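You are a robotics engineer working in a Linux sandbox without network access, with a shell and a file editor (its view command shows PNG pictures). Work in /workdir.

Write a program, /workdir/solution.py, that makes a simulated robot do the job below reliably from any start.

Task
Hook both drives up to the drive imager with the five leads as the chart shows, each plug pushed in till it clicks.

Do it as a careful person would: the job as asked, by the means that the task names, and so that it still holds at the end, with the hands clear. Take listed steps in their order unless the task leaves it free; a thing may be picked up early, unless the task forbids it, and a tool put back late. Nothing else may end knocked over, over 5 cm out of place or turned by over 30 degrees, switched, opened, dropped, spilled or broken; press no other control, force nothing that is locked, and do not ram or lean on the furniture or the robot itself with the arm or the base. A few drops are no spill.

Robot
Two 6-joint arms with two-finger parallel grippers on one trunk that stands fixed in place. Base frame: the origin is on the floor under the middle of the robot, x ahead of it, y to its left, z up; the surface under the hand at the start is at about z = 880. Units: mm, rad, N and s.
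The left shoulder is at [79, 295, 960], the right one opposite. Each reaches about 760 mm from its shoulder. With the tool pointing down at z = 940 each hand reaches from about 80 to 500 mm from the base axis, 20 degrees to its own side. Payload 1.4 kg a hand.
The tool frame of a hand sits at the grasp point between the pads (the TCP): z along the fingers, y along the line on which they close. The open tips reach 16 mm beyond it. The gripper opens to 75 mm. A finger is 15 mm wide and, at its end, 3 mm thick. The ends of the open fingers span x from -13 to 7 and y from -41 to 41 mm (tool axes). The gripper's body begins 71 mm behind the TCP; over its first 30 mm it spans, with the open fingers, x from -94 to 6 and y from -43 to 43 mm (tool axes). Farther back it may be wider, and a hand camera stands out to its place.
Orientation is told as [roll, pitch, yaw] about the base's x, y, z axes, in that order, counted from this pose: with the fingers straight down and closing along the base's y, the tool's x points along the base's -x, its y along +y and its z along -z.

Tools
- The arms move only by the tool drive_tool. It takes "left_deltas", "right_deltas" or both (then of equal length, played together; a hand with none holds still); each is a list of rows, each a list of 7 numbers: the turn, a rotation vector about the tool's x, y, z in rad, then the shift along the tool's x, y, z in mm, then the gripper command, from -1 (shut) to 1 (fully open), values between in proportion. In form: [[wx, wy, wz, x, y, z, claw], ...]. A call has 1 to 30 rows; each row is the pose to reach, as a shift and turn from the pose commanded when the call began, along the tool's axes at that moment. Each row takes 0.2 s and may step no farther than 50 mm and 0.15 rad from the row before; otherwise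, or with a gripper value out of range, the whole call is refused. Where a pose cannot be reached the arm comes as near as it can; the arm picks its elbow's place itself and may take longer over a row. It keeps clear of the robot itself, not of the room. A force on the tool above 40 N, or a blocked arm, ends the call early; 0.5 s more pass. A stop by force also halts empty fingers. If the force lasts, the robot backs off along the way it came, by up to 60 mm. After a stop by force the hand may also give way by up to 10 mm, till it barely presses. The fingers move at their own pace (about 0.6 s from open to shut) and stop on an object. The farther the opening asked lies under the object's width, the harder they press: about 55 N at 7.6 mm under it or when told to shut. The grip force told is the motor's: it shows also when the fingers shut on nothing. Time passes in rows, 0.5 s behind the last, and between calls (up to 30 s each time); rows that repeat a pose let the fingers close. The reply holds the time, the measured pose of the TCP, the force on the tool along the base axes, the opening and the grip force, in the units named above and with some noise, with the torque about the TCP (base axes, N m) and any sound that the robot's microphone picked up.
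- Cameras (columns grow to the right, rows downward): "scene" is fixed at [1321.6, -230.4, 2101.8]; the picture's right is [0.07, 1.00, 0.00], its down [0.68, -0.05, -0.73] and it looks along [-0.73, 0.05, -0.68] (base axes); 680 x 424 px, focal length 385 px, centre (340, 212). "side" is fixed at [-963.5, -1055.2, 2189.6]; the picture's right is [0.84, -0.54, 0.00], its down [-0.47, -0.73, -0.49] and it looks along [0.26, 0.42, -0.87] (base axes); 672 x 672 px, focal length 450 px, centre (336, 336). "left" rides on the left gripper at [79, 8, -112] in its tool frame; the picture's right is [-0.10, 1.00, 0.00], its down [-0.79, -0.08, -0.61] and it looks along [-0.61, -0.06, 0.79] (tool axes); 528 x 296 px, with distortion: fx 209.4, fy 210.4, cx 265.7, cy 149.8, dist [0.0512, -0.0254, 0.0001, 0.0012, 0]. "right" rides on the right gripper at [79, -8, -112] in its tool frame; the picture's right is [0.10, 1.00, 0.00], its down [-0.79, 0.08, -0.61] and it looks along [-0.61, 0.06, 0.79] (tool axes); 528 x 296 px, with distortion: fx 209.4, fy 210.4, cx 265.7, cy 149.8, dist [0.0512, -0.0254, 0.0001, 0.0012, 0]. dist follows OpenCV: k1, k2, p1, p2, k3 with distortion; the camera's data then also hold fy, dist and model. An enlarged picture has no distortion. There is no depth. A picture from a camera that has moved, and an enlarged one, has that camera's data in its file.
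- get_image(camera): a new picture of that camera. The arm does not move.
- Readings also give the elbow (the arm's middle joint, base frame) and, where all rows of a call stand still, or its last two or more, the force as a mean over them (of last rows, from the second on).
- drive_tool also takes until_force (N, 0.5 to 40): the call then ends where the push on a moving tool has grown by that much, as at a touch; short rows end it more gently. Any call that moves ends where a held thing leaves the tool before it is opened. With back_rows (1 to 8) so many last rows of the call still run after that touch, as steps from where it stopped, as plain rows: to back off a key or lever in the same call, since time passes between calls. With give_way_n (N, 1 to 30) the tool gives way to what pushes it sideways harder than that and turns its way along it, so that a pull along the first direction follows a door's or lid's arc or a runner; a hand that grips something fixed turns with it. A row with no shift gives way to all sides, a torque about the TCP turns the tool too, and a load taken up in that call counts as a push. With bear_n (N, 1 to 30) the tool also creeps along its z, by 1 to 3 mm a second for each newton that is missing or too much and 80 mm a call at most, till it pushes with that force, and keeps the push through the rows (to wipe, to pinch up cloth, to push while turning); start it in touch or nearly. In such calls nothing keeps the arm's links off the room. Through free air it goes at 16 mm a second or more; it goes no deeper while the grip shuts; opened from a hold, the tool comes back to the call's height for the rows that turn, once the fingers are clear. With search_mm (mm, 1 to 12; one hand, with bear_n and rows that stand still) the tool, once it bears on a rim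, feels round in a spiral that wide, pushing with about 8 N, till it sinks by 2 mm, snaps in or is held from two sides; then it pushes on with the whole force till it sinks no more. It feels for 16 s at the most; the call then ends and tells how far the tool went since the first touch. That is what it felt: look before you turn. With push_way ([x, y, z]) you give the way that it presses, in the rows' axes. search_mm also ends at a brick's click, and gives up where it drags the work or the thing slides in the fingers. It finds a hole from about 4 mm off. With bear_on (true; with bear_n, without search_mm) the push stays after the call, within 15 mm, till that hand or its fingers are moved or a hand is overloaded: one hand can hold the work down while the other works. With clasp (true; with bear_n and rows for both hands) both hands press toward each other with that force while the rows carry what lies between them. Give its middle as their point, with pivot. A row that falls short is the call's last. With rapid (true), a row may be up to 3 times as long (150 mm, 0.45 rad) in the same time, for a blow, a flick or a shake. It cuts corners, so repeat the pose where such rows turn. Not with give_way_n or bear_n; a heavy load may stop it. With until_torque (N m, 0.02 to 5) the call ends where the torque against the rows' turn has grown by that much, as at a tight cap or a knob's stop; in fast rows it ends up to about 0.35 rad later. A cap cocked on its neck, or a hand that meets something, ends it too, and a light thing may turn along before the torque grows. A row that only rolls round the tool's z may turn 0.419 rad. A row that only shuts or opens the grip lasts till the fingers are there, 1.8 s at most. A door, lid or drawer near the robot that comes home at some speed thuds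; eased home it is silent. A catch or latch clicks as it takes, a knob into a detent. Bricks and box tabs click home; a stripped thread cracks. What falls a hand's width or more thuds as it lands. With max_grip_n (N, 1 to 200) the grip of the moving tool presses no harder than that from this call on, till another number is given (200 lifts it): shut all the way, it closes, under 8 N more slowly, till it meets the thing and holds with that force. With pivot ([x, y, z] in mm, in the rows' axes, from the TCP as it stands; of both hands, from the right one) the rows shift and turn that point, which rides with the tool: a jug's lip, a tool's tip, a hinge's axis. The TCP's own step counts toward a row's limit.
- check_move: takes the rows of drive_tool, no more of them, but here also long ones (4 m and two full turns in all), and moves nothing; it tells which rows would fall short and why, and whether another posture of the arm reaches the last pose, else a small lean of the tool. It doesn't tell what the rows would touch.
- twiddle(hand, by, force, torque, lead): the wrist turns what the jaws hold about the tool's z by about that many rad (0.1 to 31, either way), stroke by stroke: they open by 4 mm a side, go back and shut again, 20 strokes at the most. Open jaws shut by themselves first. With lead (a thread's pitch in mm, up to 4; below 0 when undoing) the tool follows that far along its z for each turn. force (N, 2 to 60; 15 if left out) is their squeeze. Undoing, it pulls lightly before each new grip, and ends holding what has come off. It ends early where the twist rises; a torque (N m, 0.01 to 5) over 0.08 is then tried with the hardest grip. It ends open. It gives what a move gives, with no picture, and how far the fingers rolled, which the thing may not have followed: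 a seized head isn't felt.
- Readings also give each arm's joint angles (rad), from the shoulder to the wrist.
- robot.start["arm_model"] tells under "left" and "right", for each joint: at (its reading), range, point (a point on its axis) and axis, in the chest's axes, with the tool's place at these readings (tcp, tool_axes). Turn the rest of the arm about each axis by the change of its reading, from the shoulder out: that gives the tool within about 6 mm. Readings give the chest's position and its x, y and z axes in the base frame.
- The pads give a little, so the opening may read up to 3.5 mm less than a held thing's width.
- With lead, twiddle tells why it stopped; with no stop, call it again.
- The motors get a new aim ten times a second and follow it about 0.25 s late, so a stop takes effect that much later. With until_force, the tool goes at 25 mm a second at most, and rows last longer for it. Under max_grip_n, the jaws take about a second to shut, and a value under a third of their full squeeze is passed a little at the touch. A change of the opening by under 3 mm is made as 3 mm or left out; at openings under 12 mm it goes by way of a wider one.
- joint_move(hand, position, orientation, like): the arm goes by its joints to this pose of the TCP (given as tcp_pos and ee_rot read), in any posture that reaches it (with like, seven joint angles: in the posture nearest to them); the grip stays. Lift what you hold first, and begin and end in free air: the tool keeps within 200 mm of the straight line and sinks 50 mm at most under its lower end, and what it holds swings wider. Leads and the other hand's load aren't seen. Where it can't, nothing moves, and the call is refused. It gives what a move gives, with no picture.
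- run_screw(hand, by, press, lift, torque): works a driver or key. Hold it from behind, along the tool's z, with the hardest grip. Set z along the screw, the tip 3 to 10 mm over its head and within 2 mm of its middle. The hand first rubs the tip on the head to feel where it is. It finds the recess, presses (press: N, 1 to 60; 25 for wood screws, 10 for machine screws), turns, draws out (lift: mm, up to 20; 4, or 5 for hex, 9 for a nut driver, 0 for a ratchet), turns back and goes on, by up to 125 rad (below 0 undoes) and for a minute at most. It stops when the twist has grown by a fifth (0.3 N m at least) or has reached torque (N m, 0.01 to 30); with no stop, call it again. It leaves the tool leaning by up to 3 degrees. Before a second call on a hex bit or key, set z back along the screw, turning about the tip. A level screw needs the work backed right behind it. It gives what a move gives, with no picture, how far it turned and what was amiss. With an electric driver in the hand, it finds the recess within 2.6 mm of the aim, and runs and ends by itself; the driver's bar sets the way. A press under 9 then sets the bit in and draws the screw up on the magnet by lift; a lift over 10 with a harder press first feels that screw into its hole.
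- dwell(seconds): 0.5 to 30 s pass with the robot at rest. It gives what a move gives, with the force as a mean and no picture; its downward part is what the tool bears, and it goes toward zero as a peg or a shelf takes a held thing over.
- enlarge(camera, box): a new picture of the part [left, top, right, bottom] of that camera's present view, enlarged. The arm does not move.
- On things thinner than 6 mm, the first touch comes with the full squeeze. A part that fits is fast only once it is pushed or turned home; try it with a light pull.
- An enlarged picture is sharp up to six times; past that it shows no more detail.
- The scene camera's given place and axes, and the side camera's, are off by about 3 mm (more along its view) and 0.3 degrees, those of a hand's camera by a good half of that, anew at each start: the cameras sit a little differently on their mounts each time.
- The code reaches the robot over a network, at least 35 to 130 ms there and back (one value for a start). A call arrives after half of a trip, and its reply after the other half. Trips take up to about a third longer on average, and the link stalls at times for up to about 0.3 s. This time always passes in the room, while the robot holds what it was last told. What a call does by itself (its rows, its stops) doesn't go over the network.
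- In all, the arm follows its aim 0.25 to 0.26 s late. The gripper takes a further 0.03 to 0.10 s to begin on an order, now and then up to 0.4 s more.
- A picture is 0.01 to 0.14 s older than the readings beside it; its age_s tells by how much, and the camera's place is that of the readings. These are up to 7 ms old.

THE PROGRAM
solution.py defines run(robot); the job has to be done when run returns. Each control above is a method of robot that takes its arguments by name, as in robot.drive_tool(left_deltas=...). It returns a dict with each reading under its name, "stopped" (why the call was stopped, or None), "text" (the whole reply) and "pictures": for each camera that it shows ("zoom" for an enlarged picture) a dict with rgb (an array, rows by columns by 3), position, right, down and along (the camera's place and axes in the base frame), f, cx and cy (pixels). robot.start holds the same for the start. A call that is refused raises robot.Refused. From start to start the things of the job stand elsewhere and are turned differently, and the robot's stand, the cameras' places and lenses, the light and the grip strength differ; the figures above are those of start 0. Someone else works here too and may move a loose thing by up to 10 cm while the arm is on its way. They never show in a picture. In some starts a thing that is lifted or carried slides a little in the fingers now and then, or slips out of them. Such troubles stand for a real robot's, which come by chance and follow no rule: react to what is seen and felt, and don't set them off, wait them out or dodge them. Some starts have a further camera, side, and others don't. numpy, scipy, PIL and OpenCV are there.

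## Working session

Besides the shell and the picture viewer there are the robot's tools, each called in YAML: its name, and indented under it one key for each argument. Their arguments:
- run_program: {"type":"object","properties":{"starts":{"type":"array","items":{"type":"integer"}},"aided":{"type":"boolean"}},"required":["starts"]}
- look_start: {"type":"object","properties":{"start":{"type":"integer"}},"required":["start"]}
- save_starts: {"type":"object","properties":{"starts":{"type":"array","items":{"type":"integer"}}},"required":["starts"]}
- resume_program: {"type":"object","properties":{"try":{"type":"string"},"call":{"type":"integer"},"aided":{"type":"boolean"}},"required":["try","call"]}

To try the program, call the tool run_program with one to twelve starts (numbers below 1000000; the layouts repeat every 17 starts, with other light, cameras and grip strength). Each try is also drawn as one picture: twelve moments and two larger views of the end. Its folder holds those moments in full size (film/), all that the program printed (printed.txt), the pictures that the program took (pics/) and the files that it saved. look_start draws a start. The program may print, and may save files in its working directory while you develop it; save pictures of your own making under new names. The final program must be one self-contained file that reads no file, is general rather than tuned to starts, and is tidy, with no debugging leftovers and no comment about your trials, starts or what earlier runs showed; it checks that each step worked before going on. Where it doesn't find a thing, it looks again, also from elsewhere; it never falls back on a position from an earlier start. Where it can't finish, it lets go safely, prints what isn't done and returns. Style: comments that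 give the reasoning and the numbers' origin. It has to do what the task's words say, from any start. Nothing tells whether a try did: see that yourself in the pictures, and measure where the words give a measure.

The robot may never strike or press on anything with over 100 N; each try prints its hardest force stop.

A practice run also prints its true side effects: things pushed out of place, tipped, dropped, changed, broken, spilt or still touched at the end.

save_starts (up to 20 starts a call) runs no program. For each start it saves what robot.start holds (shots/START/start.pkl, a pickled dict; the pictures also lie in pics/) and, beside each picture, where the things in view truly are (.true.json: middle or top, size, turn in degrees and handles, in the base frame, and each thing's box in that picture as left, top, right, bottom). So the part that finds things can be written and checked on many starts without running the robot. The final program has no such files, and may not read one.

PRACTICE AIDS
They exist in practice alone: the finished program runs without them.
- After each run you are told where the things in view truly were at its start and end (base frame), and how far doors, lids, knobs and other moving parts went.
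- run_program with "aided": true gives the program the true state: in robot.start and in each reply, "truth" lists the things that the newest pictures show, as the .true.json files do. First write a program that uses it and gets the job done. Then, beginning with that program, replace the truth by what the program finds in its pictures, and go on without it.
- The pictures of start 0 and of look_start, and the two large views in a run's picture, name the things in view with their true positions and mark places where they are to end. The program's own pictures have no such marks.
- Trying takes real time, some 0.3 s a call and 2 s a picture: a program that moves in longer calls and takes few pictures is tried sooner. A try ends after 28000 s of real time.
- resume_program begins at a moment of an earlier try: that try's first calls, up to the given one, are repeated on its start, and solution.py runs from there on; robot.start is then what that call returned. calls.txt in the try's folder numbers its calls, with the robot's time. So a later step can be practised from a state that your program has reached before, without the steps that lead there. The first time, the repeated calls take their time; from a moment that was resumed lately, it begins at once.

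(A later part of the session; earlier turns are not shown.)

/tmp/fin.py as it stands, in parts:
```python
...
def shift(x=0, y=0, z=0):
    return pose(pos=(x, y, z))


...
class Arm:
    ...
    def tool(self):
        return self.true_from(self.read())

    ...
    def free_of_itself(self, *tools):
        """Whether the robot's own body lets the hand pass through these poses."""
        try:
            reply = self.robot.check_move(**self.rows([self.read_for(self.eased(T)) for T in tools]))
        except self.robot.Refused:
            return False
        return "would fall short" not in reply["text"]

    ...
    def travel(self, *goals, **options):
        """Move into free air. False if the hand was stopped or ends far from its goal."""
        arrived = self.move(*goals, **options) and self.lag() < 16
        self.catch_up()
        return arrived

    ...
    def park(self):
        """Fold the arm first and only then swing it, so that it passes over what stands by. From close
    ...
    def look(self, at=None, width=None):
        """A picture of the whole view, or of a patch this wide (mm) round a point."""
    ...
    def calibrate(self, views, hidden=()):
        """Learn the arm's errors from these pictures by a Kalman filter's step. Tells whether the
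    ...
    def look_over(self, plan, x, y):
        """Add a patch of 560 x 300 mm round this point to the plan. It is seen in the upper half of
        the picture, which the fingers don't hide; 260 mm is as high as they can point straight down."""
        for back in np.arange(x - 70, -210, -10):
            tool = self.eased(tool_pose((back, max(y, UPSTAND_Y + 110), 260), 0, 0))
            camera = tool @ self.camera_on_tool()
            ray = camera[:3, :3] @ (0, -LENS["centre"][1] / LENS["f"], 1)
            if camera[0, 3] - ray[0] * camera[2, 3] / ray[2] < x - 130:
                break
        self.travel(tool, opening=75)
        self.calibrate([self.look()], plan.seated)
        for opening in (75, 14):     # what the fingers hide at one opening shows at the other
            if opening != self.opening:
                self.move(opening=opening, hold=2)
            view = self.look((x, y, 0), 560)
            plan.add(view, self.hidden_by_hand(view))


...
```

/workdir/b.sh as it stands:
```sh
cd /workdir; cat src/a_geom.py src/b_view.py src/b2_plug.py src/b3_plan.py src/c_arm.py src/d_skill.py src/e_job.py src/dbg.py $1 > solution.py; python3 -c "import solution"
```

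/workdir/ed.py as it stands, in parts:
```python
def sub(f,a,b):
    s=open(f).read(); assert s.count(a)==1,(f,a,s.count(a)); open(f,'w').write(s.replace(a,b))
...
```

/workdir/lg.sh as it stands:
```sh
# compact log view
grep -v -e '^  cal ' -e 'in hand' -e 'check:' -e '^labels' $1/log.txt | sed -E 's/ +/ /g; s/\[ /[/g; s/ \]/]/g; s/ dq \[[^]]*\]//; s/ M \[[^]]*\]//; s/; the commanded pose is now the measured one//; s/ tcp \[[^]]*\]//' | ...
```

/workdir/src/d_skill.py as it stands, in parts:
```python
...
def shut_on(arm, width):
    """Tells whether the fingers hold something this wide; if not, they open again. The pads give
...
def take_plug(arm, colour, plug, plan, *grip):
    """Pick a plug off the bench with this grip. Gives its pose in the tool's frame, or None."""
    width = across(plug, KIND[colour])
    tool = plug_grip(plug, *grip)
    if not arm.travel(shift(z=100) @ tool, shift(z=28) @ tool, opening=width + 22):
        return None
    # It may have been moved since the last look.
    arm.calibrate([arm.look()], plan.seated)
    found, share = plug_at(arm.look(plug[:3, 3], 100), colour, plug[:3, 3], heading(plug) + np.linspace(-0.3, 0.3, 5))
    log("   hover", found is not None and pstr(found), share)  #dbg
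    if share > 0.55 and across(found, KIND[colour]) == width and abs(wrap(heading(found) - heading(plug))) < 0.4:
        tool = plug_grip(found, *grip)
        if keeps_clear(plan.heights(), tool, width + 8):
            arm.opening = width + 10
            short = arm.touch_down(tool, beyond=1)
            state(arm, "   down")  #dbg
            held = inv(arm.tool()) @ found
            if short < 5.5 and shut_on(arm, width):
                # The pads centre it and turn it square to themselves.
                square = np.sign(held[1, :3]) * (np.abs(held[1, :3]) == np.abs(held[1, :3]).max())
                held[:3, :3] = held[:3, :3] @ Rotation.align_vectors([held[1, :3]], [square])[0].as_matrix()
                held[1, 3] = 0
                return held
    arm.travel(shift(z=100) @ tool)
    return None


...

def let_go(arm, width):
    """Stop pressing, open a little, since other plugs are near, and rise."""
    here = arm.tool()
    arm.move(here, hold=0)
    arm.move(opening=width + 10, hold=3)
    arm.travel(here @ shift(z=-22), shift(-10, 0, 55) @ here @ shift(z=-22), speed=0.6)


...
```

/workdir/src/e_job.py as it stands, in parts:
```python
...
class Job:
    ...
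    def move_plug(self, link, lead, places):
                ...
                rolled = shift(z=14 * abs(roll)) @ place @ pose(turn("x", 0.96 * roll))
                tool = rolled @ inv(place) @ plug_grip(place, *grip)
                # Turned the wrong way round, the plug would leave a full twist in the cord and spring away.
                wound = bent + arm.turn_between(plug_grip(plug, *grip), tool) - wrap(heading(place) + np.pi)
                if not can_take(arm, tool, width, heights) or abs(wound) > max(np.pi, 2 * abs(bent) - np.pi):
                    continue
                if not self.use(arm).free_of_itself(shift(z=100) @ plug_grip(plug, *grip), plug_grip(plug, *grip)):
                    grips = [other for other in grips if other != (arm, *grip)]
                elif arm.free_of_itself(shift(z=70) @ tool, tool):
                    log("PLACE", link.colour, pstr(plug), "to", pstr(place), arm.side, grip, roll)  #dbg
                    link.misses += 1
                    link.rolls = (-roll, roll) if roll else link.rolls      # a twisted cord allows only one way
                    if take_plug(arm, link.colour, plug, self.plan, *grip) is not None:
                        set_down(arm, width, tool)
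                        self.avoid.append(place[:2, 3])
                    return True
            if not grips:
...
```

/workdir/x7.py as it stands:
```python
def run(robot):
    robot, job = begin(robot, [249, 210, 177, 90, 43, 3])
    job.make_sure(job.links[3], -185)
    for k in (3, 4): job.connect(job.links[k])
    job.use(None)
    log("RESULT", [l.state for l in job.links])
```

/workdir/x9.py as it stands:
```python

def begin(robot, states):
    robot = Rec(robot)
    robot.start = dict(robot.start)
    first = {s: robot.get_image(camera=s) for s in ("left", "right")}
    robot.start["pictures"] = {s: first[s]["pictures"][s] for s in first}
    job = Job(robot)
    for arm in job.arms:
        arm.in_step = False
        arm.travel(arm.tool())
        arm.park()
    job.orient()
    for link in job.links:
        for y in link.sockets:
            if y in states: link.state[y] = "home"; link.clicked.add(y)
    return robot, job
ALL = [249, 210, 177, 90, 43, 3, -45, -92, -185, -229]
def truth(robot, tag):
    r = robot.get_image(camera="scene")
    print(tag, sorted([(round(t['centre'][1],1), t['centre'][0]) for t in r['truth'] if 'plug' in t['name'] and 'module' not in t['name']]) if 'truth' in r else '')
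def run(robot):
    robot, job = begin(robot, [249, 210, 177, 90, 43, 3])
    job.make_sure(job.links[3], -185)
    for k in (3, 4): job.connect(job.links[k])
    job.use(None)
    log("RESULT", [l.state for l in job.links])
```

```bash
cd /workdir && cat > /tmp/e8.py <<'E'
from ed import *
sub('src/d_skill.py', """            if short < 5.5 and shut_on(arm, width):
                # The pads""", """            # On a plug the fingers would stop 10 mm short; a rolled hand's lower finger meets the mat early.
            if short < 5.5 + 4 * abs(tool[2, 1]) and shut_on(arm, width):
                # The pads""")
sub('src/d_skill.py', """def let_go(arm, width):""", """def withdrawal(tool):
    \"\"\"Back along the fingers till they are off a plug, and then up.\"\"\"
    return tool @ shift(z=-22), shift(-10, 0, 55) @ tool @ shift(z=-22)


def let_go(arm, width):""")
sub('src/d_skill.py', "arm.travel(here @ shift(z=-22), shift(-10, 0, 55) @ here @ shift(z=-22), speed=0.6)", "arm.travel(*withdrawal(here), speed=0.6)")
sub('src/e_job.py', "elif arm.free_of_itself(shift(z=70) @ tool, tool):", "elif arm.free_of_itself(shift(z=70) @ tool, tool, *withdrawal(tool)):")
sub('src/c_arm.py', """        self.travel(tool, opening=75)
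        self.calibrate([self.look()], plan.seated)""", """        if not self.travel(tool, opening=75):
            self.park()
            self.travel(tool)
        self.calibrate([self.look()], plan.seated)""")
E
PYTHONPATH=. python3 /tmp/e8.py && cat x6.py x7.py > x9.py && sh b.sh x9.py && python3 final.py /tmp/fin.py; grep -h -c 'FELL SHORT' runs/062_*/log.txt | tr '\n' ' '; grep -h 'FELL SHORT\|OUT OF REACH' runs/062_*/log.txt runs/056_*/log.txt | head
```

```text
undefined set()
unused []
unused attrs []
1930 lines; 0 over 120
0 0 0 0 0 0 0 0 0 0 0 0 
```

resume_program:
  try: "062_start260"
  call: 435

```text
start 260: the program ran to its end; ended at 816 s after 112 calls; force stops 0; side effects: none; picture: runs/064_start260/film.png
truly, at the start (base frame, mm): red data lead middle [304.0, -79.0, 743.0]; red data plug middle [400.0, -95.0, 745.0], turned -115.0 degrees; red data plug middle [375.0, -141.0, 745.0], turned -115.0 degrees; yellow power lead middle [401.0, 318.0, 743.0]; yellow power plug middle [475.0, 380.0, 745.0], turned -67.0 degrees; yellow power plug middle [497.0, 329.0, 745.0], turned -67.0 degrees; green serial lead middle [312.0, -8.0, 768.0]; green serial plug middle [392.0, 18.0, 746.0], turned -42.0 degrees; green serial plug middle [404.0, -30.0, 749.0], turned -15.0 degrees; yellow power lead middle [630.0, -330.0, 743.0]; yellow power plug middle [674.0, -238.0, 745.0], turned -70.0 degrees; yellow power plug middle [693.0, -291.0, 745.0], turned -70.0 degrees; blue data lead middle [336.0, 96.0, 743.0]; blue data plug middle [432.0, 105.0, 745.0], turned -101.0 degrees; blue data plug middle [421.0, 50.0, 745.0], turned -101.0 degrees
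truly, at the end (base frame, mm): red data lead middle [382.0, 91.0, 760.0]; red data plug middle [466.0, 175.0, 776.0], turned -89.0 degrees; red data plug middle [466.0, 9.0, 776.0], turned -92.0 degrees; yellow power lead middle [381.0, 133.0, 760.0]; yellow power plug middle [466.0, 214.0, 776.0], turned -89.0 degrees; yellow power plug middle [466.0, 55.0, 776.0], turned -90.0 degrees; green serial lead middle [383.0, 56.0, 759.0]; green serial plug middle [466.0, 142.0, 776.0], turned -90.0 degrees; green serial plug middle [466.0, -32.0, 776.0], turned -90.0 degrees; yellow power lead middle [390.0, -173.0, 759.0]; yellow power plug middle [466.0, -80.0, 776.0], turned -90.0 degrees; yellow power plug middle [466.0, -220.0, 776.0], turned -90.0 degrees; blue data lead middle [377.0, -195.0, 766.0]; blue data plug middle [466.0, -127.0, 776.0], turned -89.0 degrees; blue data plug middle [466.0, -264.0, 776.0], turned -90.0 degrees; plug-in power module middle [320.0, 523.0, 763.0], turned -90.0 degrees
```

```bash
cd /workdir && sh lg.sh runs/064_start260 130 | grep -v '^ *short\|push\|tip ' | head -50
```

```text
RESYNC [0. 0. 0.] False
RESYNC [-0.1 0. -0.] False
 in socket yellow -185 [-0.3 -0.1 0.1] ypr [-0.1 -1.4 0.3] 0.82
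22 seen blue (-65,-298,0) (-74,-230,2) [300, 300] | yellow (-85,-112,14 ROLL-39) [282]
PLUG yellow [-85.7 -112.6 12.2] ypr [14.4 0. -39.8] to -45 right tilt 0.5
 hover [-84.8 -111.6 12.9] ypr [13.9 -0.3 -39.5] 0.9453125
28 down right [-92.8 -108.1 29.3] [27.4 -26.1 -28.8] cmd-read [-1.3 -0.1 -11.6] F [-4.7 -1.8 8.8] w 33.8 0.0 
29 shut right [-91.6 -107.1 29.2] [27.6 -26.5 -28.7] cmd-read [-2.4 -1.1 -11.5] F [-2.2 -1.1 6.6] w 25.9 52.3 
36 seen blue (-64,-297,0) (-73,-229,1) [300, 300] | yellow (-81,-112,14 ROLL-50) [282]
PLUG yellow [-81.8 -113. 12.8] ypr [14.3 -0.2 -51.] to -45 right tilt 0.5
 hover [-82.7 -112.6 14.8] ypr [14. 0. -52.2] 0.9444444444444444
42 down right [-91.7 -106.9 31.6] [33.2 -22.1 -42.1] cmd-read [0.3 -0.1 -10.6] F [-3.5 -0.3 6.8] w 33.8 0.0 
43 shut right [-92. -106.9 28.6] [33.3 -22.1 -42.7] cmd-read [0.6 -0.2 -7.5] F [-2.8 0.3 5.] w 23.4 51.7 
 PUSH OK
68 seen blue (-73,-230,1) (-65,-298,0) [300, 300]
PLUG blue [-73.1 -230.3 5.6] ypr [1.6 -1.1 -0.5] to -92 right tilt 0.5
 hover [-74.3 -229.7 7.2] ypr [1.7 0.1 -0.1] 1.0
73 down right [-82.2 -231.7 22.1] [1.6 -28.5 -0.] cmd-read [0.8 -0.2 -5.3] F [-4.1 0.3 8.7] w 24.8 0.1 
74 shut right [-81.9 -231.7 22.1] [1.6 -28.5 -0.] cmd-read [0.5 -0.2 -5.3] F [-3.6 0.1 7.7] w 14.0 52.2 
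 PUSH OK
92 seen blue (-78,-245,-48) [300]
PLUG blue [-78.9 -246. 5.3] ypr [-48.6 -0.3 3.3] to -229.0 right tilt 0.5
 hover [-79.6 -246.9 6.9] ypr [-49.8 0.1 0.] 0.9902912621359223
98 down right [-86.7 -239.9 21.6] [-49.6 -28.7 0.5] cmd-read [-0.8 -1.5 -9.4] F [-2.9 0.5 9.2] w 25.2 0.1 
99 shut right [-87.3 -240.8 21.3] [-49.4 -28.7 -0.1] cmd-read [-0.2 -0.5 -9.1] F [-3.4 0.6 9.5] w 14.0 51.9 
 PUSH OK
RESULT [{177.0: 'home', 3: 'home'}, {210.0: 'home', 43: 'home'}, {249.0: 'home', 90: 'home'}, {-45: 'home', -185.0: 'home'}, {-92:
```

```bash
cd /workdir && sh b.sh && tail -20 solution.py | head -5 && rm -rf src_064 && cp -r src src_064
```

```text
        if sh: cv2.putText(im,'%d'%(100*sh[0]),tuple(a//8+4 for a in pts[2]),0,0.33,(255,255,255))
    for c in cords:
        for p in c: cv2.circle(im,px(p),8,(255,255,255),-1,cv2.LINE_AA,3)
    for p in marks: cv2.circle(im,px(p),40,(255,0,255),1,cv2.LINE_AA,3)
    if name: cv2.imwrite(name,im)
```

run_program:
  starts: [272,273,274,276,277,278,279,282,292,294,296,299]

```text
start 272: the program ran to its end; ended at 686 s after 475 calls; force stops 0; side effects: none; picture: runs/065_start272/film.png
truly, at the start (base frame, mm): red data lead middle [343.0, -98.0, 743.0]; red data plug middle [401.0, -21.0, 745.0], turned -54.0 degrees; red data plug middle [434.0, -66.0, 745.0], turned -54.0 degrees; yellow power lead middle [353.0, 335.0, 743.0]; yellow power plug middle [445.0, 365.0, 745.0], turned -89.0 degrees; yellow power plug middle [446.0, 309.0, 745.0], turned -89.0 degrees; green serial lead middle [287.0, 84.0, 743.0]; green serial plug middle [383.0, 95.0, 745.0], turned -100.0 degrees; green serial plug middle [373.0, 40.0, 745.0], turned -100.0 degrees; yellow power lead middle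 [618.0, -260.0, 743.0]; yellow power plug middle [686.0, -191.0, 745.0], turned -61.0 degrees; yellow power plug middle [713.0, -240.0, 745.0], turned -61.0 degrees; blue data lead middle [309.0, 179.0, 743.0]; blue data plug middle [401.0, 209.0, 745.0], turned -89.0 degrees; blue data plug middle [402.0, 153.0, 745.0], turned -89.0 degrees
truly, at the end (base frame, mm): red data lead middle [383.0, 191.0, 758.0]; red data plug middle [466.0, 275.0, 776.0], turned -89.0 degrees; red data plug middle [466.0, 108.0, 776.0], turned -90.0 degrees; yellow power lead middle [382.0, 234.0, 758.0]; yellow power plug middle [466.0, 314.0, 775.0], turned -90.0 degrees; yellow power plug middle [466.0, 155.0, 776.0], turned -90.0 degrees; green serial lead middle [384.0, 155.0, 757.0]; green serial plug middle [466.0, 242.0, 775.0], turned -90.0 degrees; green serial plug middle [466.0, 68.0, 776.0], turned -91.0 degrees; yellow power lead middle [379.0, -50.0, 758.0]; yellow power plug middle [466.0, 20.0, 775.0], turned -90.0 degrees; yellow power plug middle [466.0, -120.0, 776.0], turned -90.0 degrees; blue data lead middle [378.0, -95.0, 760.0]; blue data plug middle [466.0, -27.0, 776.0], turned -89.0 degrees; blue data plug middle [466.0, -164.0, 776.0], turned -90.0 degrees
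All ten plugs are home.

start 273: the program ran to its end; ended at 770 s after 526 calls; force stops 0; side effects: none; picture: runs/065_start273/film.png
truly, at the start (base frame, mm): red data lead middle [283.0, -25.0, 743.0]; red data plug middle [379.0, -31.0, 745.0], turned -110.0 degrees; red data plug middle [359.0, -84.0, 745.0], turned -110.0 degrees; yellow power lead middle [358.0, 404.0, 743.0]; yellow power plug middle [449.0, 370.0, 745.0], turned -127.0 degrees; yellow power plug middle [415.0, 325.0, 745.0], turned -127.0 degrees; green serial lead middle [287.0, 68.0, 743.0]; green serial plug middle [379.0, 98.0, 745.0], turned -88.0 degrees; green serial plug middle [380.0, 42.0, 745.0], turned -88.0 degrees; yellow power lead middle [463.0, -304.0, 743.0]; yellow power plug middle [556.0, -278.0, 745.0], turned -91.0 degrees; yellow power plug middle [555.0, -334.0, 745.0], turned -91.0 degrees; blue data lead middle [286.0, 173.0, 743.0]; blue data plug middle [379.0, 197.0, 745.0], turned -92.0 degrees; blue data plug middle [377.0, 141.0, 745.0], turned -92.0 degrees
truly, at the end (base frame, mm): red data lead middle [382.0, 193.0, 761.0]; red data plug middle [466.0, 108.0, 776.0], turned 89.0 degrees; red data plug middle [466.0, 275.0, 775.0], turned 90.0 degrees; yellow power lead middle [381.0, 235.0, 761.0]; yellow power plug middle [466.0, 314.0, 776.0], turned -91.0 degrees; yellow power plug middle [466.0, 155.0, 775.0], turned -90.0 degrees; green serial lead middle [384.0, 154.0, 757.0]; green serial plug middle [466.0, 242.0, 775.0], turned -90.0 degrees; green serial plug middle [466.0, 68.0, 775.0], turned -90.0 degrees; yellow power lead middle [379.0, -53.0, 760.0]; yellow power plug middle [466.0, 20.0, 776.0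], turned -89.0 degrees; yellow power plug middle [466.0, -120.0, 776.0], turned -90.0 degrees; blue data lead middle [378.0, -95.0, 760.0]; blue data plug middle [466.0, -27.0, 776.0], turned -90.0 degrees; blue data plug middle [466.0, -164.0, 776.0], turned -90.0 degrees; laser printer plug middle [630.0, -482.0, 1000.0], turned 0.0 degrees
All ten plugs are home.

start 274: the program ran to its end; ended at 643 s after 465 calls; force stops 0; side effects: none; picture: runs/065_start274/film.png
truly, at the start (base frame, mm): red data lead middle [400.0, -205.0, 743.0]; red data plug middle [495.0, -220.0, 745.0], turned -116.0 degrees; red data plug middle [471.0, -271.0, 745.0], turned -116.0 degrees; yellow power lead middle [520.0, 244.0, 743.0]; yellow power plug middle [601.0, 297.0, 745.0], turned -74.0 degrees; yellow power plug middle [616.0, 243.0, 745.0], turned -74.0 degrees; green serial lead middle [378.0, -95.0, 743.0]; green serial plug middle [460.0, -44.0, 745.0], turned -75.0 degrees; green serial plug middle [474.0, -99.0, 745.0], turned -75.0 degrees; yellow power lead middle [559.0, -458.0, 743.0]; yellow power plug middle [654.0, -437.0, 745.0], turned -94.0 degrees; yellow power plug middle [650.0, -493.0, 745.0], turned -94.0 degrees; blue data lead middle [358.0, 52.0, 743.0]; blue data plug middle [445.0, 94.0, 745.0], turned -81.0 degrees; blue data plug middle [454.0, 39.0, 745.0], turned -81.0 degrees; plug-in power module middle [370.0, 473.0, 763.0], turned -90.0 degrees
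truly, at the end (base frame, mm): red data lead middle [431.0, 41.0, 762.0]; red data plug middle [516.0, 125.0, 776.0], turned -89.0 degrees; red data plug middle [516.0, -42.0, 776.0], turned -91.0 degrees; yellow power lead middle [430.0, 84.0, 763.0]; yellow power plug middle [516.0, 164.0, 775.0], turned -90.0 degrees; yellow power plug middle [516.0, 5.0, 776.0], turned -90.0 degrees; green serial lead middle [433.0, 5.0, 759.0]; green serial plug middle [516.0, 92.0, 776.0], turned -91.0 degrees; green serial plug middle [516.0, -82.0, 775.0], turned -90.0 degrees; yellow power lead middle [429.0, -201.0, 758.0]; yellow power plug middle [516.0, -130.0, 775.0], turned -90.0 degrees; yellow power plug middle [516.0, -270.0, 776.0], turned -91.0 degrees; blue data lead middle [429.0, -245.0, 759.0]; blue data plug middle [516.0, -177.0, 776.0], turned -90.0 degrees; blue data plug middle [516.0, -314.0, 776.0], turned -90.0 degrees; plug-in power module middle [370.0, 473.0, 763.0], turned -90.0 degrees
All ten plugs are home.

start 276: the program ran to its end; ended at 697 s after 469 calls; force stops 0; side effects: none; picture: runs/065_start276/film.png
truly, at the start (base frame, mm): red data lead middle [333.0, -168.0, 743.0]; red data plug middle [406.0, -105.0, 745.0], turned -66.0 degrees; red data plug middle [428.0, -156.0, 745.0], turned -66.0 degrees; yellow power lead middle [431.0, 407.0, 743.0]; yellow power plug middle [527.0, 398.0, 745.0], turned -112.0 degrees; yellow power plug middle [506.0, 346.0, 745.0], turned -112.0 degrees; green serial lead middle [297.0, -6.0, 743.0]; green serial plug middle [368.0, 59.0, 745.0], turned -64.0 degrees; green serial plug middle [393.0, 9.0, 745.0], turned -64.0 degrees; yellow power lead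 middle [353.0, -267.0, 743.0]; yellow power plug middle [434.0, -215.0, 745.0], turned -74.0 degrees; yellow power plug middle [449.0, -268.0, 745.0], turned -74.0 degrees; blue data lead middle [281.0, 162.0, 743.0]; blue data plug middle [378.0, 169.0, 745.0], turned -103.0 degrees; blue data plug middle [366.0, 115.0, 745.0], turned -103.0 degrees
truly, at the end (base frame, mm): red data lead middle [382.0, 141.0, 759.0]; red data plug middle [466.0, 225.0, 776.0], turned -90.0 degrees; red data plug middle [466.0, 58.0, 776.0], turned -91.0 degrees; yellow power lead middle [381.0, 184.0, 758.0]; yellow power plug middle [466.0, 264.0, 775.0], turned -90.0 degrees; yellow power plug middle [466.0, 105.0, 776.0], turned -90.0 degrees; green serial lead middle [384.0, 105.0, 758.0]; green serial plug middle [466.0, 192.0, 776.0], turned -90.0 degrees; green serial plug middle [466.0, 18.0, 776.0], turned -90.0 degrees; yellow power lead middle [379.0, -101.0, 758.0]; yellow power plug middle [466.0, -30.0, 776.0], turned -89.0 degrees; yellow power plug middle [466.0, -170.0, 776.0], turned -90.0 degrees; blue data lead middle [378.0, -144.0, 760.0]; blue data plug middle [466.0, -77.0, 776.0], turned -90.0 degrees; blue data plug middle [466.0, -214.0, 776.0], turned -90.0 degrees; plug-in power module middle [320.0, 573.0, 763.0], turned -90.0 degrees
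All ten plugs are home.

start 277: the program ran to its end; ended at 947 s after 666 calls; force stops 1, the hardest at 40 N; side effects: none; picture: runs/065_start277/film.png
truly, at the start (base frame, mm): red data lead middle [304.0, -79.0, 743.0]; red data plug middle [400.0, -95.0, 745.0], turned -115.0 degrees; red data plug middle [375.0, -141.0, 745.0], turned -115.0 degrees; yellow power lead middle [401.0, 318.0, 743.0]; yellow power plug middle [475.0, 380.0, 745.0], turned -67.0 degrees; yellow power plug middle [497.0, 329.0, 745.0], turned -67.0 degrees; green serial lead middle [312.0, -8.0, 768.0]; green serial plug middle [392.0, 18.0, 746.0], turned -42.0 degrees; green serial plug middle [404.0, -30.0, 749.0], turned -15.0 degrees; yellow power lead middle [630.0, -330.0, 743.0]; yellow power plug middle [674.0, -238.0, 745.0], turned -70.0 degrees; yellow power plug middle [693.0, -291.0, 745.0], turned -70.0 degrees; blue data lead middle [336.0, 96.0, 743.0]; blue data plug middle [432.0, 105.0, 745.0], turned -101.0 degrees; blue data plug middle [421.0, 50.0, 745.0], turned -101.0 degrees
truly, at the end (base frame, mm): red data lead middle [383.0, 91.0, 758.0]; red data plug middle [466.0, 175.0, 776.0], turned -90.0 degrees; red data plug middle [465.0, 8.0, 776.0], turned -91.0 degrees; yellow power lead middle [380.0, 135.0, 764.0]; yellow power plug middle [466.0, 214.0, 776.0], turned -90.0 degrees; yellow power plug middle [466.0, 55.0, 776.0], turned -90.0 degrees; green serial lead middle [384.0, 55.0, 757.0]; green serial plug middle [466.0, 142.0, 775.0], turned -90.0 degrees; yellow power lead middle [388.0, -173.0, 759.0]; yellow power plug middle [466.0, -80.0, 776.0], turned -90.0 degrees; yellow power plug middle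 [466.0, -220.0, 776.0], turned -90.0 degrees; blue data lead middle [378.0, -195.0, 762.0]; blue data plug middle [466.0, -127.0, 776.0], turned -90.0 degrees; blue data plug middle [466.0, -264.0, 776.0], turned -90.0 degrees; plug-in power module middle [320.0, 523.0, 763.0], turned -90.0 degrees; slim graphics card middle [465.0, 520.0, 783.0], turned -90.0 degrees
All ten plugs are home.

start 278: the program ran to its end; ended at 732 s after 487 calls; force stops 0; side effects: none; picture: runs/065_start278/film.png
truly, at the start (base frame, mm): red data lead middle [331.0, -267.0, 743.0]; red data plug middle [403.0, -203.0, 745.0], turned -65.0 degrees; red data plug middle [427.0, -254.0, 745.0], turned -65.0 degrees; yellow power lead middle [420.0, 253.0, 743.0]; yellow power plug middle [483.0, 327.0, 745.0], turned -57.0 degrees; yellow power plug middle [513.0, 280.0, 745.0], turned -57.0 degrees; green serial lead middle [332.0, -66.0, 743.0]; green serial plug middle [428.0, -74.0, 745.0], turned -112.0 degrees; green serial plug middle [407.0, -126.0, 745.0], turned -112.0 degrees; yellow power lead middle [424.0, -422.0, 743.0]; yellow power plug middle [521.0, -416.0, 745.0], turned -103.0 degrees; yellow power plug middle [508.0, -470.0, 745.0], turned -103.0 degrees; blue data lead middle [337.0, 50.0, 743.0]; blue data plug middle [433.0, 40.0, 745.0], turned -113.0 degrees; blue data plug middle [412.0, -12.0, 745.0], turned -113.0 degrees; plug-in power module middle [320.0, 473.0, 763.0], turned -90.0 degrees
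truly, at the end (base frame, mm): red data lead middle [383.0, 42.0, 759.0]; red data plug middle [466.0, 125.0, 776.0], turned -90.0 degrees; red data plug middle [466.0, -42.0, 776.0], turned -91.0 degrees; yellow power lead middle [382.0, 83.0, 758.0]; yellow power plug middle [466.0, 164.0, 775.0], turned -89.0 degrees; yellow power plug middle [466.0, 5.0, 776.0], turned -90.0 degrees; green serial lead middle [383.0, 4.0, 757.0]; green serial plug middle [465.0, 91.0, 775.0], turned -89.0 degrees; green serial plug middle [466.0, -82.0, 776.0], turned -90.0 degrees; yellow power lead middle [379.0, -200.0, 758.0]; yellow power plug middle [466.0, -130.0, 775.0], turned -90.0 degrees; yellow power plug middle [466.0, -270.0, 776.0], turned -90.0 degrees; blue data lead middle [379.0, -244.0, 759.0]; blue data plug middle [466.0, -177.0, 776.0], turned -90.0 degrees; blue data plug middle [466.0, -314.0, 776.0], turned -90.0 degrees; plug-in power module middle [320.0, 473.0, 763.0], turned -90.0 degrees
All ten plugs are home.

start 279: the program ran to its end; ended at 708 s after 484 calls; force stops 0; side effects: none; picture: runs/065_start279/film.png
truly, at the start (base frame, mm): red data lead middle [341.0, -49.0, 743.0]; red data plug middle [436.0, -64.0, 745.0], turned -116.0 degrees; red data plug middle [411.0, -115.0, 745.0], turned -116.0 degrees; yellow power lead middle [478.0, 474.0, 743.0]; yellow power plug middle [570.0, 445.0, 745.0], turned -124.0 degrees; yellow power plug middle [539.0, 399.0, 745.0], turned -124.0 degrees; green serial lead middle [316.0, 59.0, 743.0]; green serial plug middle [411.0, 41.0, 745.0], turned -118.0 degrees; green serial plug middle [385.0, -9.0, 745.0], turned -118.0 degrees; yellow power lead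 middle [598.0, -301.0, 743.0]; yellow power plug middle [694.0, -275.0, 745.0], turned -99.0 degrees; yellow power plug middle [685.0, -330.0, 745.0], turned -99.0 degrees; blue data lead middle [341.0, 158.0, 743.0]; blue data plug middle [437.0, 146.0, 745.0], turned -114.0 degrees; blue data plug middle [414.0, 94.0, 745.0], turned -114.0 degrees; laser printer cord middle [584.0, -616.0, 937.0]
truly, at the end (base frame, mm): red data lead middle [383.0, 142.0, 758.0]; red data plug middle [466.0, 225.0, 776.0], turned -90.0 degrees; red data plug middle [466.0, 58.0, 776.0], turned -91.0 degrees; yellow power lead middle [381.0, 185.0, 759.0]; yellow power plug middle [466.0, 264.0, 776.0], turned -90.0 degrees; yellow power plug middle [466.0, 105.0, 776.0], turned -91.0 degrees; green serial lead middle [384.0, 105.0, 758.0]; green serial plug middle [466.0, 192.0, 776.0], turned -90.0 degrees; green serial plug middle [466.0, 18.0, 777.0], turned -90.0 degrees; yellow power lead middle [379.0, -95.0, 760.0]; yellow power plug middle [466.0, -170.0, 775.0], turned 90.0 degrees; yellow power plug middle [465.0, -31.0, 775.0], turned 94.0 degrees; blue data lead middle [379.0, -145.0, 759.0]; blue data plug middle [466.0, -77.0, 776.0], turned -90.0 degrees; blue data plug middle [466.0, -214.0, 776.0], turned -90.0 degrees; plug-in power module middle [320.0, 573.0, 763.0], turned -90.0 degrees
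All ten plugs are home.

start 282: the program ran to its end; ended at 891 s after 606 calls; force stops 0; side effects: none; picture: runs/065_start282/film.png
truly, at the start (base frame, mm): red data lead middle [313.0, -162.0, 743.0]; red data plug middle [401.0, -122.0, 745.0], turned -82.0 degrees; red data plug middle [409.0, -177.0, 745.0], turned -82.0 degrees; yellow power lead middle [457.0, 339.0, 743.0]; yellow power plug middle [552.0, 354.0, 745.0], turned -98.0 degrees; yellow power plug middle [545.0, 299.0, 745.0], turned -98.0 degrees; green serial lead middle [344.0, -50.0, 743.0]; green serial plug middle [433.0, -14.0, 745.0], turned -84.0 degrees; green serial plug middle [438.0, -69.0, 745.0], turned -84.0 degrees; yellow power lead middle [650.0, -325.0, 743.0]; yellow power plug middle [747.0, -295.0, 745.0], turned -118.0 degrees; yellow power plug middle [721.0, -345.0, 745.0], turned -118.0 degrees; blue data lead middle [381.0, 152.0, 743.0]; blue data plug middle [478.0, 147.0, 745.0], turned -110.0 degrees; blue data plug middle [459.0, 94.0, 745.0], turned -110.0 degrees; plug-in power module middle [370.0, 523.0, 763.0], turned -90.0 degrees
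truly, at the end (base frame, mm): red data lead middle [432.0, 91.0, 759.0]; red data plug middle [516.0, 175.0, 776.0], turned -90.0 degrees; red data plug middle [516.0, 8.0, 776.0], turned -91.0 degrees; yellow power lead middle [431.0, 134.0, 759.0]; yellow power plug middle [516.0, 214.0, 775.0], turned -90.0 degrees; yellow power plug middle [516.0, 55.0, 776.0], turned -90.0 degrees; green serial lead middle [433.0, 55.0, 758.0]; green serial plug middle [515.0, 142.0, 776.0], turned -89.0 degrees; green serial plug middle [515.0, -32.0, 775.0], turned -91.0 degrees; yellow power lead middle [440.0, -126.0, 761.0]; yellow power plug middle [516.0, -220.0, 775.0], turned 90.0 degrees; yellow power plug middle [516.0, -80.0, 776.0], turned 90.0 degrees; blue data lead middle [428.0, -195.0, 761.0]; blue data plug middle [516.0, -127.0, 776.0], turned -90.0 degrees; blue data plug middle [516.0, -264.0, 776.0], turned -90.0 degrees; plug-in power module middle [370.0, 523.0, 763.0], turned -90.0 degrees
All ten plugs are home.

start 292: the program ran to its end; ended at 695 s after 499 calls; force stops 0; side effects: none; picture: runs/065_start292/film.png
truly, at the start (base frame, mm): red data lead middle [364.0, -42.0, 743.0]; red data plug middle [460.0, -49.0, 745.0], turned -111.0 degrees; red data plug middle [439.0, -102.0, 745.0], turned -111.0 degrees; yellow power lead middle [639.0, 427.0, 743.0]; yellow power plug middle [735.0, 420.0, 745.0], turned -110.0 degrees; yellow power plug middle [716.0, 368.0, 745.0], turned -110.0 degrees; green serial lead middle [358.0, 73.0, 744.0]; green serial plug middle [455.0, 75.0, 746.0], turned -106.0 degrees; green serial plug middle [438.0, 21.0, 745.0], turned -105.0 degrees; yellow power lead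 middle [676.0, -359.0, 742.0]; yellow power plug middle [736.0, -283.0, 745.0], turned -55.0 degrees; yellow power plug middle [768.0, -329.0, 745.0], turned -55.0 degrees; blue data lead middle [388.0, 104.0, 743.0]; blue data plug middle [447.0, 178.0, 745.0], turned -60.0 degrees; blue data plug middle [484.0, 132.0, 745.0], turned -57.0 degrees
truly, at the end (base frame, mm): red data lead middle [433.0, 191.0, 758.0]; red data plug middle [516.0, 275.0, 776.0], turned -90.0 degrees; red data plug middle [516.0, 108.0, 776.0], turned -91.0 degrees; yellow power lead middle [431.0, 234.0, 759.0]; yellow power plug middle [516.0, 314.0, 775.0], turned -90.0 degrees; yellow power plug middle [516.0, 155.0, 775.0], turned -90.0 degrees; green serial lead middle [434.0, 155.0, 757.0]; green serial plug middle [516.0, 242.0, 776.0], turned -90.0 degrees; green serial plug middle [516.0, 68.0, 776.0], turned -90.0 degrees; yellow power lead middle [428.0, -52.0, 762.0]; yellow power plug middle [515.0, 20.0, 775.0], turned -89.0 degrees; yellow power plug middle [516.0, -120.0, 776.0], turned -90.0 degrees; blue data lead middle [427.0, -94.0, 762.0]; blue data plug middle [516.0, -27.0, 775.0], turned -90.0 degrees; blue data plug middle [516.0, -164.0, 776.0], turned -91.0 degrees
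All ten plugs are home.

start 294: the program ran to its end; ended at 1241 s after 823 calls; force stops 0; side effects: none; picture: runs/065_start294/film.png
truly, at the start (base frame, mm): red data lead middle [304.0, -79.0, 743.0]; red data plug middle [400.0, -95.0, 745.0], turned -115.0 degrees; red data plug middle [375.0, -141.0, 745.0], turned -115.0 degrees; yellow power lead middle [401.0, 318.0, 743.0]; yellow power plug middle [475.0, 380.0, 745.0], turned -67.0 degrees; yellow power plug middle [497.0, 329.0, 745.0], turned -67.0 degrees; green serial lead middle [312.0, -8.0, 768.0]; green serial plug middle [392.0, 18.0, 746.0], turned -42.0 degrees; green serial plug middle [404.0, -30.0, 749.0], turned -15.0 degrees; yellow power lead middle [630.0, -330.0, 743.0]; yellow power plug middle [674.0, -238.0, 745.0], turned -70.0 degrees; yellow power plug middle [693.0, -291.0, 745.0], turned -70.0 degrees; blue data lead middle [336.0, 96.0, 743.0]; blue data plug middle [432.0, 105.0, 745.0], turned -101.0 degrees; blue data plug middle [421.0, 50.0, 745.0], turned -101.0 degrees; plug-in power module middle [320.0, 523.0, 763.0], turned -90.0 degrees
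truly, at the end (base frame, mm): red data lead middle [382.0, 92.0, 759.0]; red data plug middle [466.0, 175.0, 775.0], turned -90.0 degrees; red data plug middle [466.0, 9.0, 776.0], turned -92.0 degrees; yellow power lead middle [382.0, 133.0, 759.0]; yellow power plug middle [466.0, 214.0, 775.0], turned -90.0 degrees; yellow power plug middle [466.0, 55.0, 776.0], turned -90.0 degrees; green serial lead middle [405.0, 60.0, 764.0]; green serial plug middle [466.0, 142.0, 776.0], turned 91.0 degrees; green serial plug middle [466.0, -32.0, 776.0], turned 90.0 degrees; yellow power lead middle [389.0, -173.0, 759.0]; yellow power plug middle [466.0, -80.0, 776.0], turned -91.0 degrees; yellow power plug middle [464.0, -220.0, 776.0], turned -92.0 degrees; blue data lead middle [379.0, -196.0, 759.0]; blue data plug middle [466.0, -128.0, 776.0], turned -88.0 degrees; blue data plug middle [466.0, -264.0, 776.0], turned -90.0 degrees; plug-in power module middle [320.0, 523.0, 763.0], turned -90.0 degrees
All ten plugs are home.

start 296: the program ran to its end; ended at 653 s after 474 calls; force stops 0; side effects: none; picture: runs/065_start296/film.png
truly, at the start (base frame, mm): red data lead middle [341.0, -49.0, 743.0]; red data plug middle [436.0, -64.0, 745.0], turned -116.0 degrees; red data plug middle [411.0, -115.0, 745.0], turned -116.0 degrees; yellow power lead middle [478.0, 474.0, 743.0]; yellow power plug middle [570.0, 445.0, 745.0], turned -124.0 degrees; yellow power plug middle [539.0, 399.0, 745.0], turned -124.0 degrees; green serial lead middle [316.0, 59.0, 743.0]; green serial plug middle [411.0, 41.0, 745.0], turned -118.0 degrees; green serial plug middle [385.0, -9.0, 745.0], turned -118.0 degrees; yellow power lead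 middle [598.0, -301.0, 743.0]; yellow power plug middle [694.0, -275.0, 745.0], turned -99.0 degrees; yellow power plug middle [685.0, -330.0, 745.0], turned -99.0 degrees; blue data lead middle [341.0, 158.0, 743.0]; blue data plug middle [437.0, 146.0, 745.0], turned -114.0 degrees; blue data plug middle [414.0, 94.0, 745.0], turned -114.0 degrees
truly, at the end (base frame, mm): red data lead middle [382.0, 141.0, 762.0]; red data plug middle [466.0, 225.0, 776.0], turned -90.0 degrees; red data plug middle [466.0, 58.0, 776.0], turned -90.0 degrees; yellow power lead middle [380.0, 185.0, 766.0]; yellow power plug middle [466.0, 264.0, 776.0], turned -90.0 degrees; yellow power plug middle [466.0, 105.0, 776.0], turned -90.0 degrees; green serial lead middle [383.0, 105.0, 760.0]; green serial plug middle [466.0, 192.0, 776.0], turned -89.0 degrees; green serial plug middle [466.0, 18.0, 776.0], turned -91.0 degrees; yellow power lead middle [379.0, -93.0, 761.0]; yellow power plug middle [466.0, -170.0, 776.0], turned 90.0 degrees; yellow power plug middle [466.0, -30.0, 776.0], turned 91.0 degrees; blue data lead middle [378.0, -145.0, 761.0]; blue data plug middle [466.0, -77.0, 776.0], turned -90.0 degrees; blue data plug middle [466.0, -214.0, 776.0], turned -90.0 degrees; plug-in power module middle [320.0, 573.0, 763.0], turned -90.0 degrees
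All ten plugs are home.

start 299: the program ran to its end; ended at 666 s after 510 calls; force stops 1, the hardest at 40 N; side effects: none; picture: runs/065_start299/film.png
truly, at the start (base frame, mm): red data lead middle [313.0, -162.0, 743.0]; red data plug middle [401.0, -122.0, 745.0], turned -82.0 degrees; red data plug middle [409.0, -177.0, 745.0], turned -82.0 degrees; yellow power lead middle [457.0, 339.0, 743.0]; yellow power plug middle [552.0, 354.0, 745.0], turned -98.0 degrees; yellow power plug middle [545.0, 299.0, 745.0], turned -98.0 degrees; green serial lead middle [344.0, -50.0, 743.0]; green serial plug middle [433.0, -14.0, 745.0], turned -84.0 degrees; green serial plug middle [438.0, -69.0, 745.0], turned -84.0 degrees; yellow power lead middle [650.0, -325.0, 743.0]; yellow power plug middle [747.0, -295.0, 745.0], turned -118.0 degrees; yellow power plug middle [721.0, -345.0, 745.0], turned -118.0 degrees; blue data lead middle [381.0, 152.0, 743.0]; blue data plug middle [478.0, 147.0, 745.0], turned -110.0 degrees; blue data plug middle [459.0, 94.0, 745.0], turned -110.0 degrees; plug-in power module middle [370.0, 523.0, 763.0], turned -90.0 degrees
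truly, at the end (base frame, mm): red data lead middle [431.0, 90.0, 762.0]; red data plug middle [516.0, 175.0, 776.0], turned -89.0 degrees; red data plug middle [516.0, 8.0, 776.0], turned -90.0 degrees; yellow power lead middle [430.0, 134.0, 762.0]; yellow power plug middle [516.0, 214.0, 775.0], turned -90.0 degrees; yellow power plug middle [516.0, 55.0, 776.0], turned -90.0 degrees; green serial lead middle [434.0, 54.0, 758.0]; green serial plug middle [516.0, 142.0, 776.0], turned -90.0 degrees; green serial plug middle [516.0, -32.0, 775.0], turned -90.0 degrees; yellow power lead middle [439.0, -127.0, 763.0]; yellow power plug middle [516.0, -220.0, 776.0], turned 90.0 degrees; yellow power plug middle [516.0, -80.0, 776.0], turned 91.0 degrees; blue data lead middle [428.0, -195.0, 761.0]; blue data plug middle [516.0, -127.0, 775.0], turned -89.0 degrees; blue data plug middle [516.0, -264.0, 776.0], turned -90.0 degrees; plug-in power module middle [370.0, 523.0, 763.0], turned -90.0 degrees
All ten plugs are home.
```

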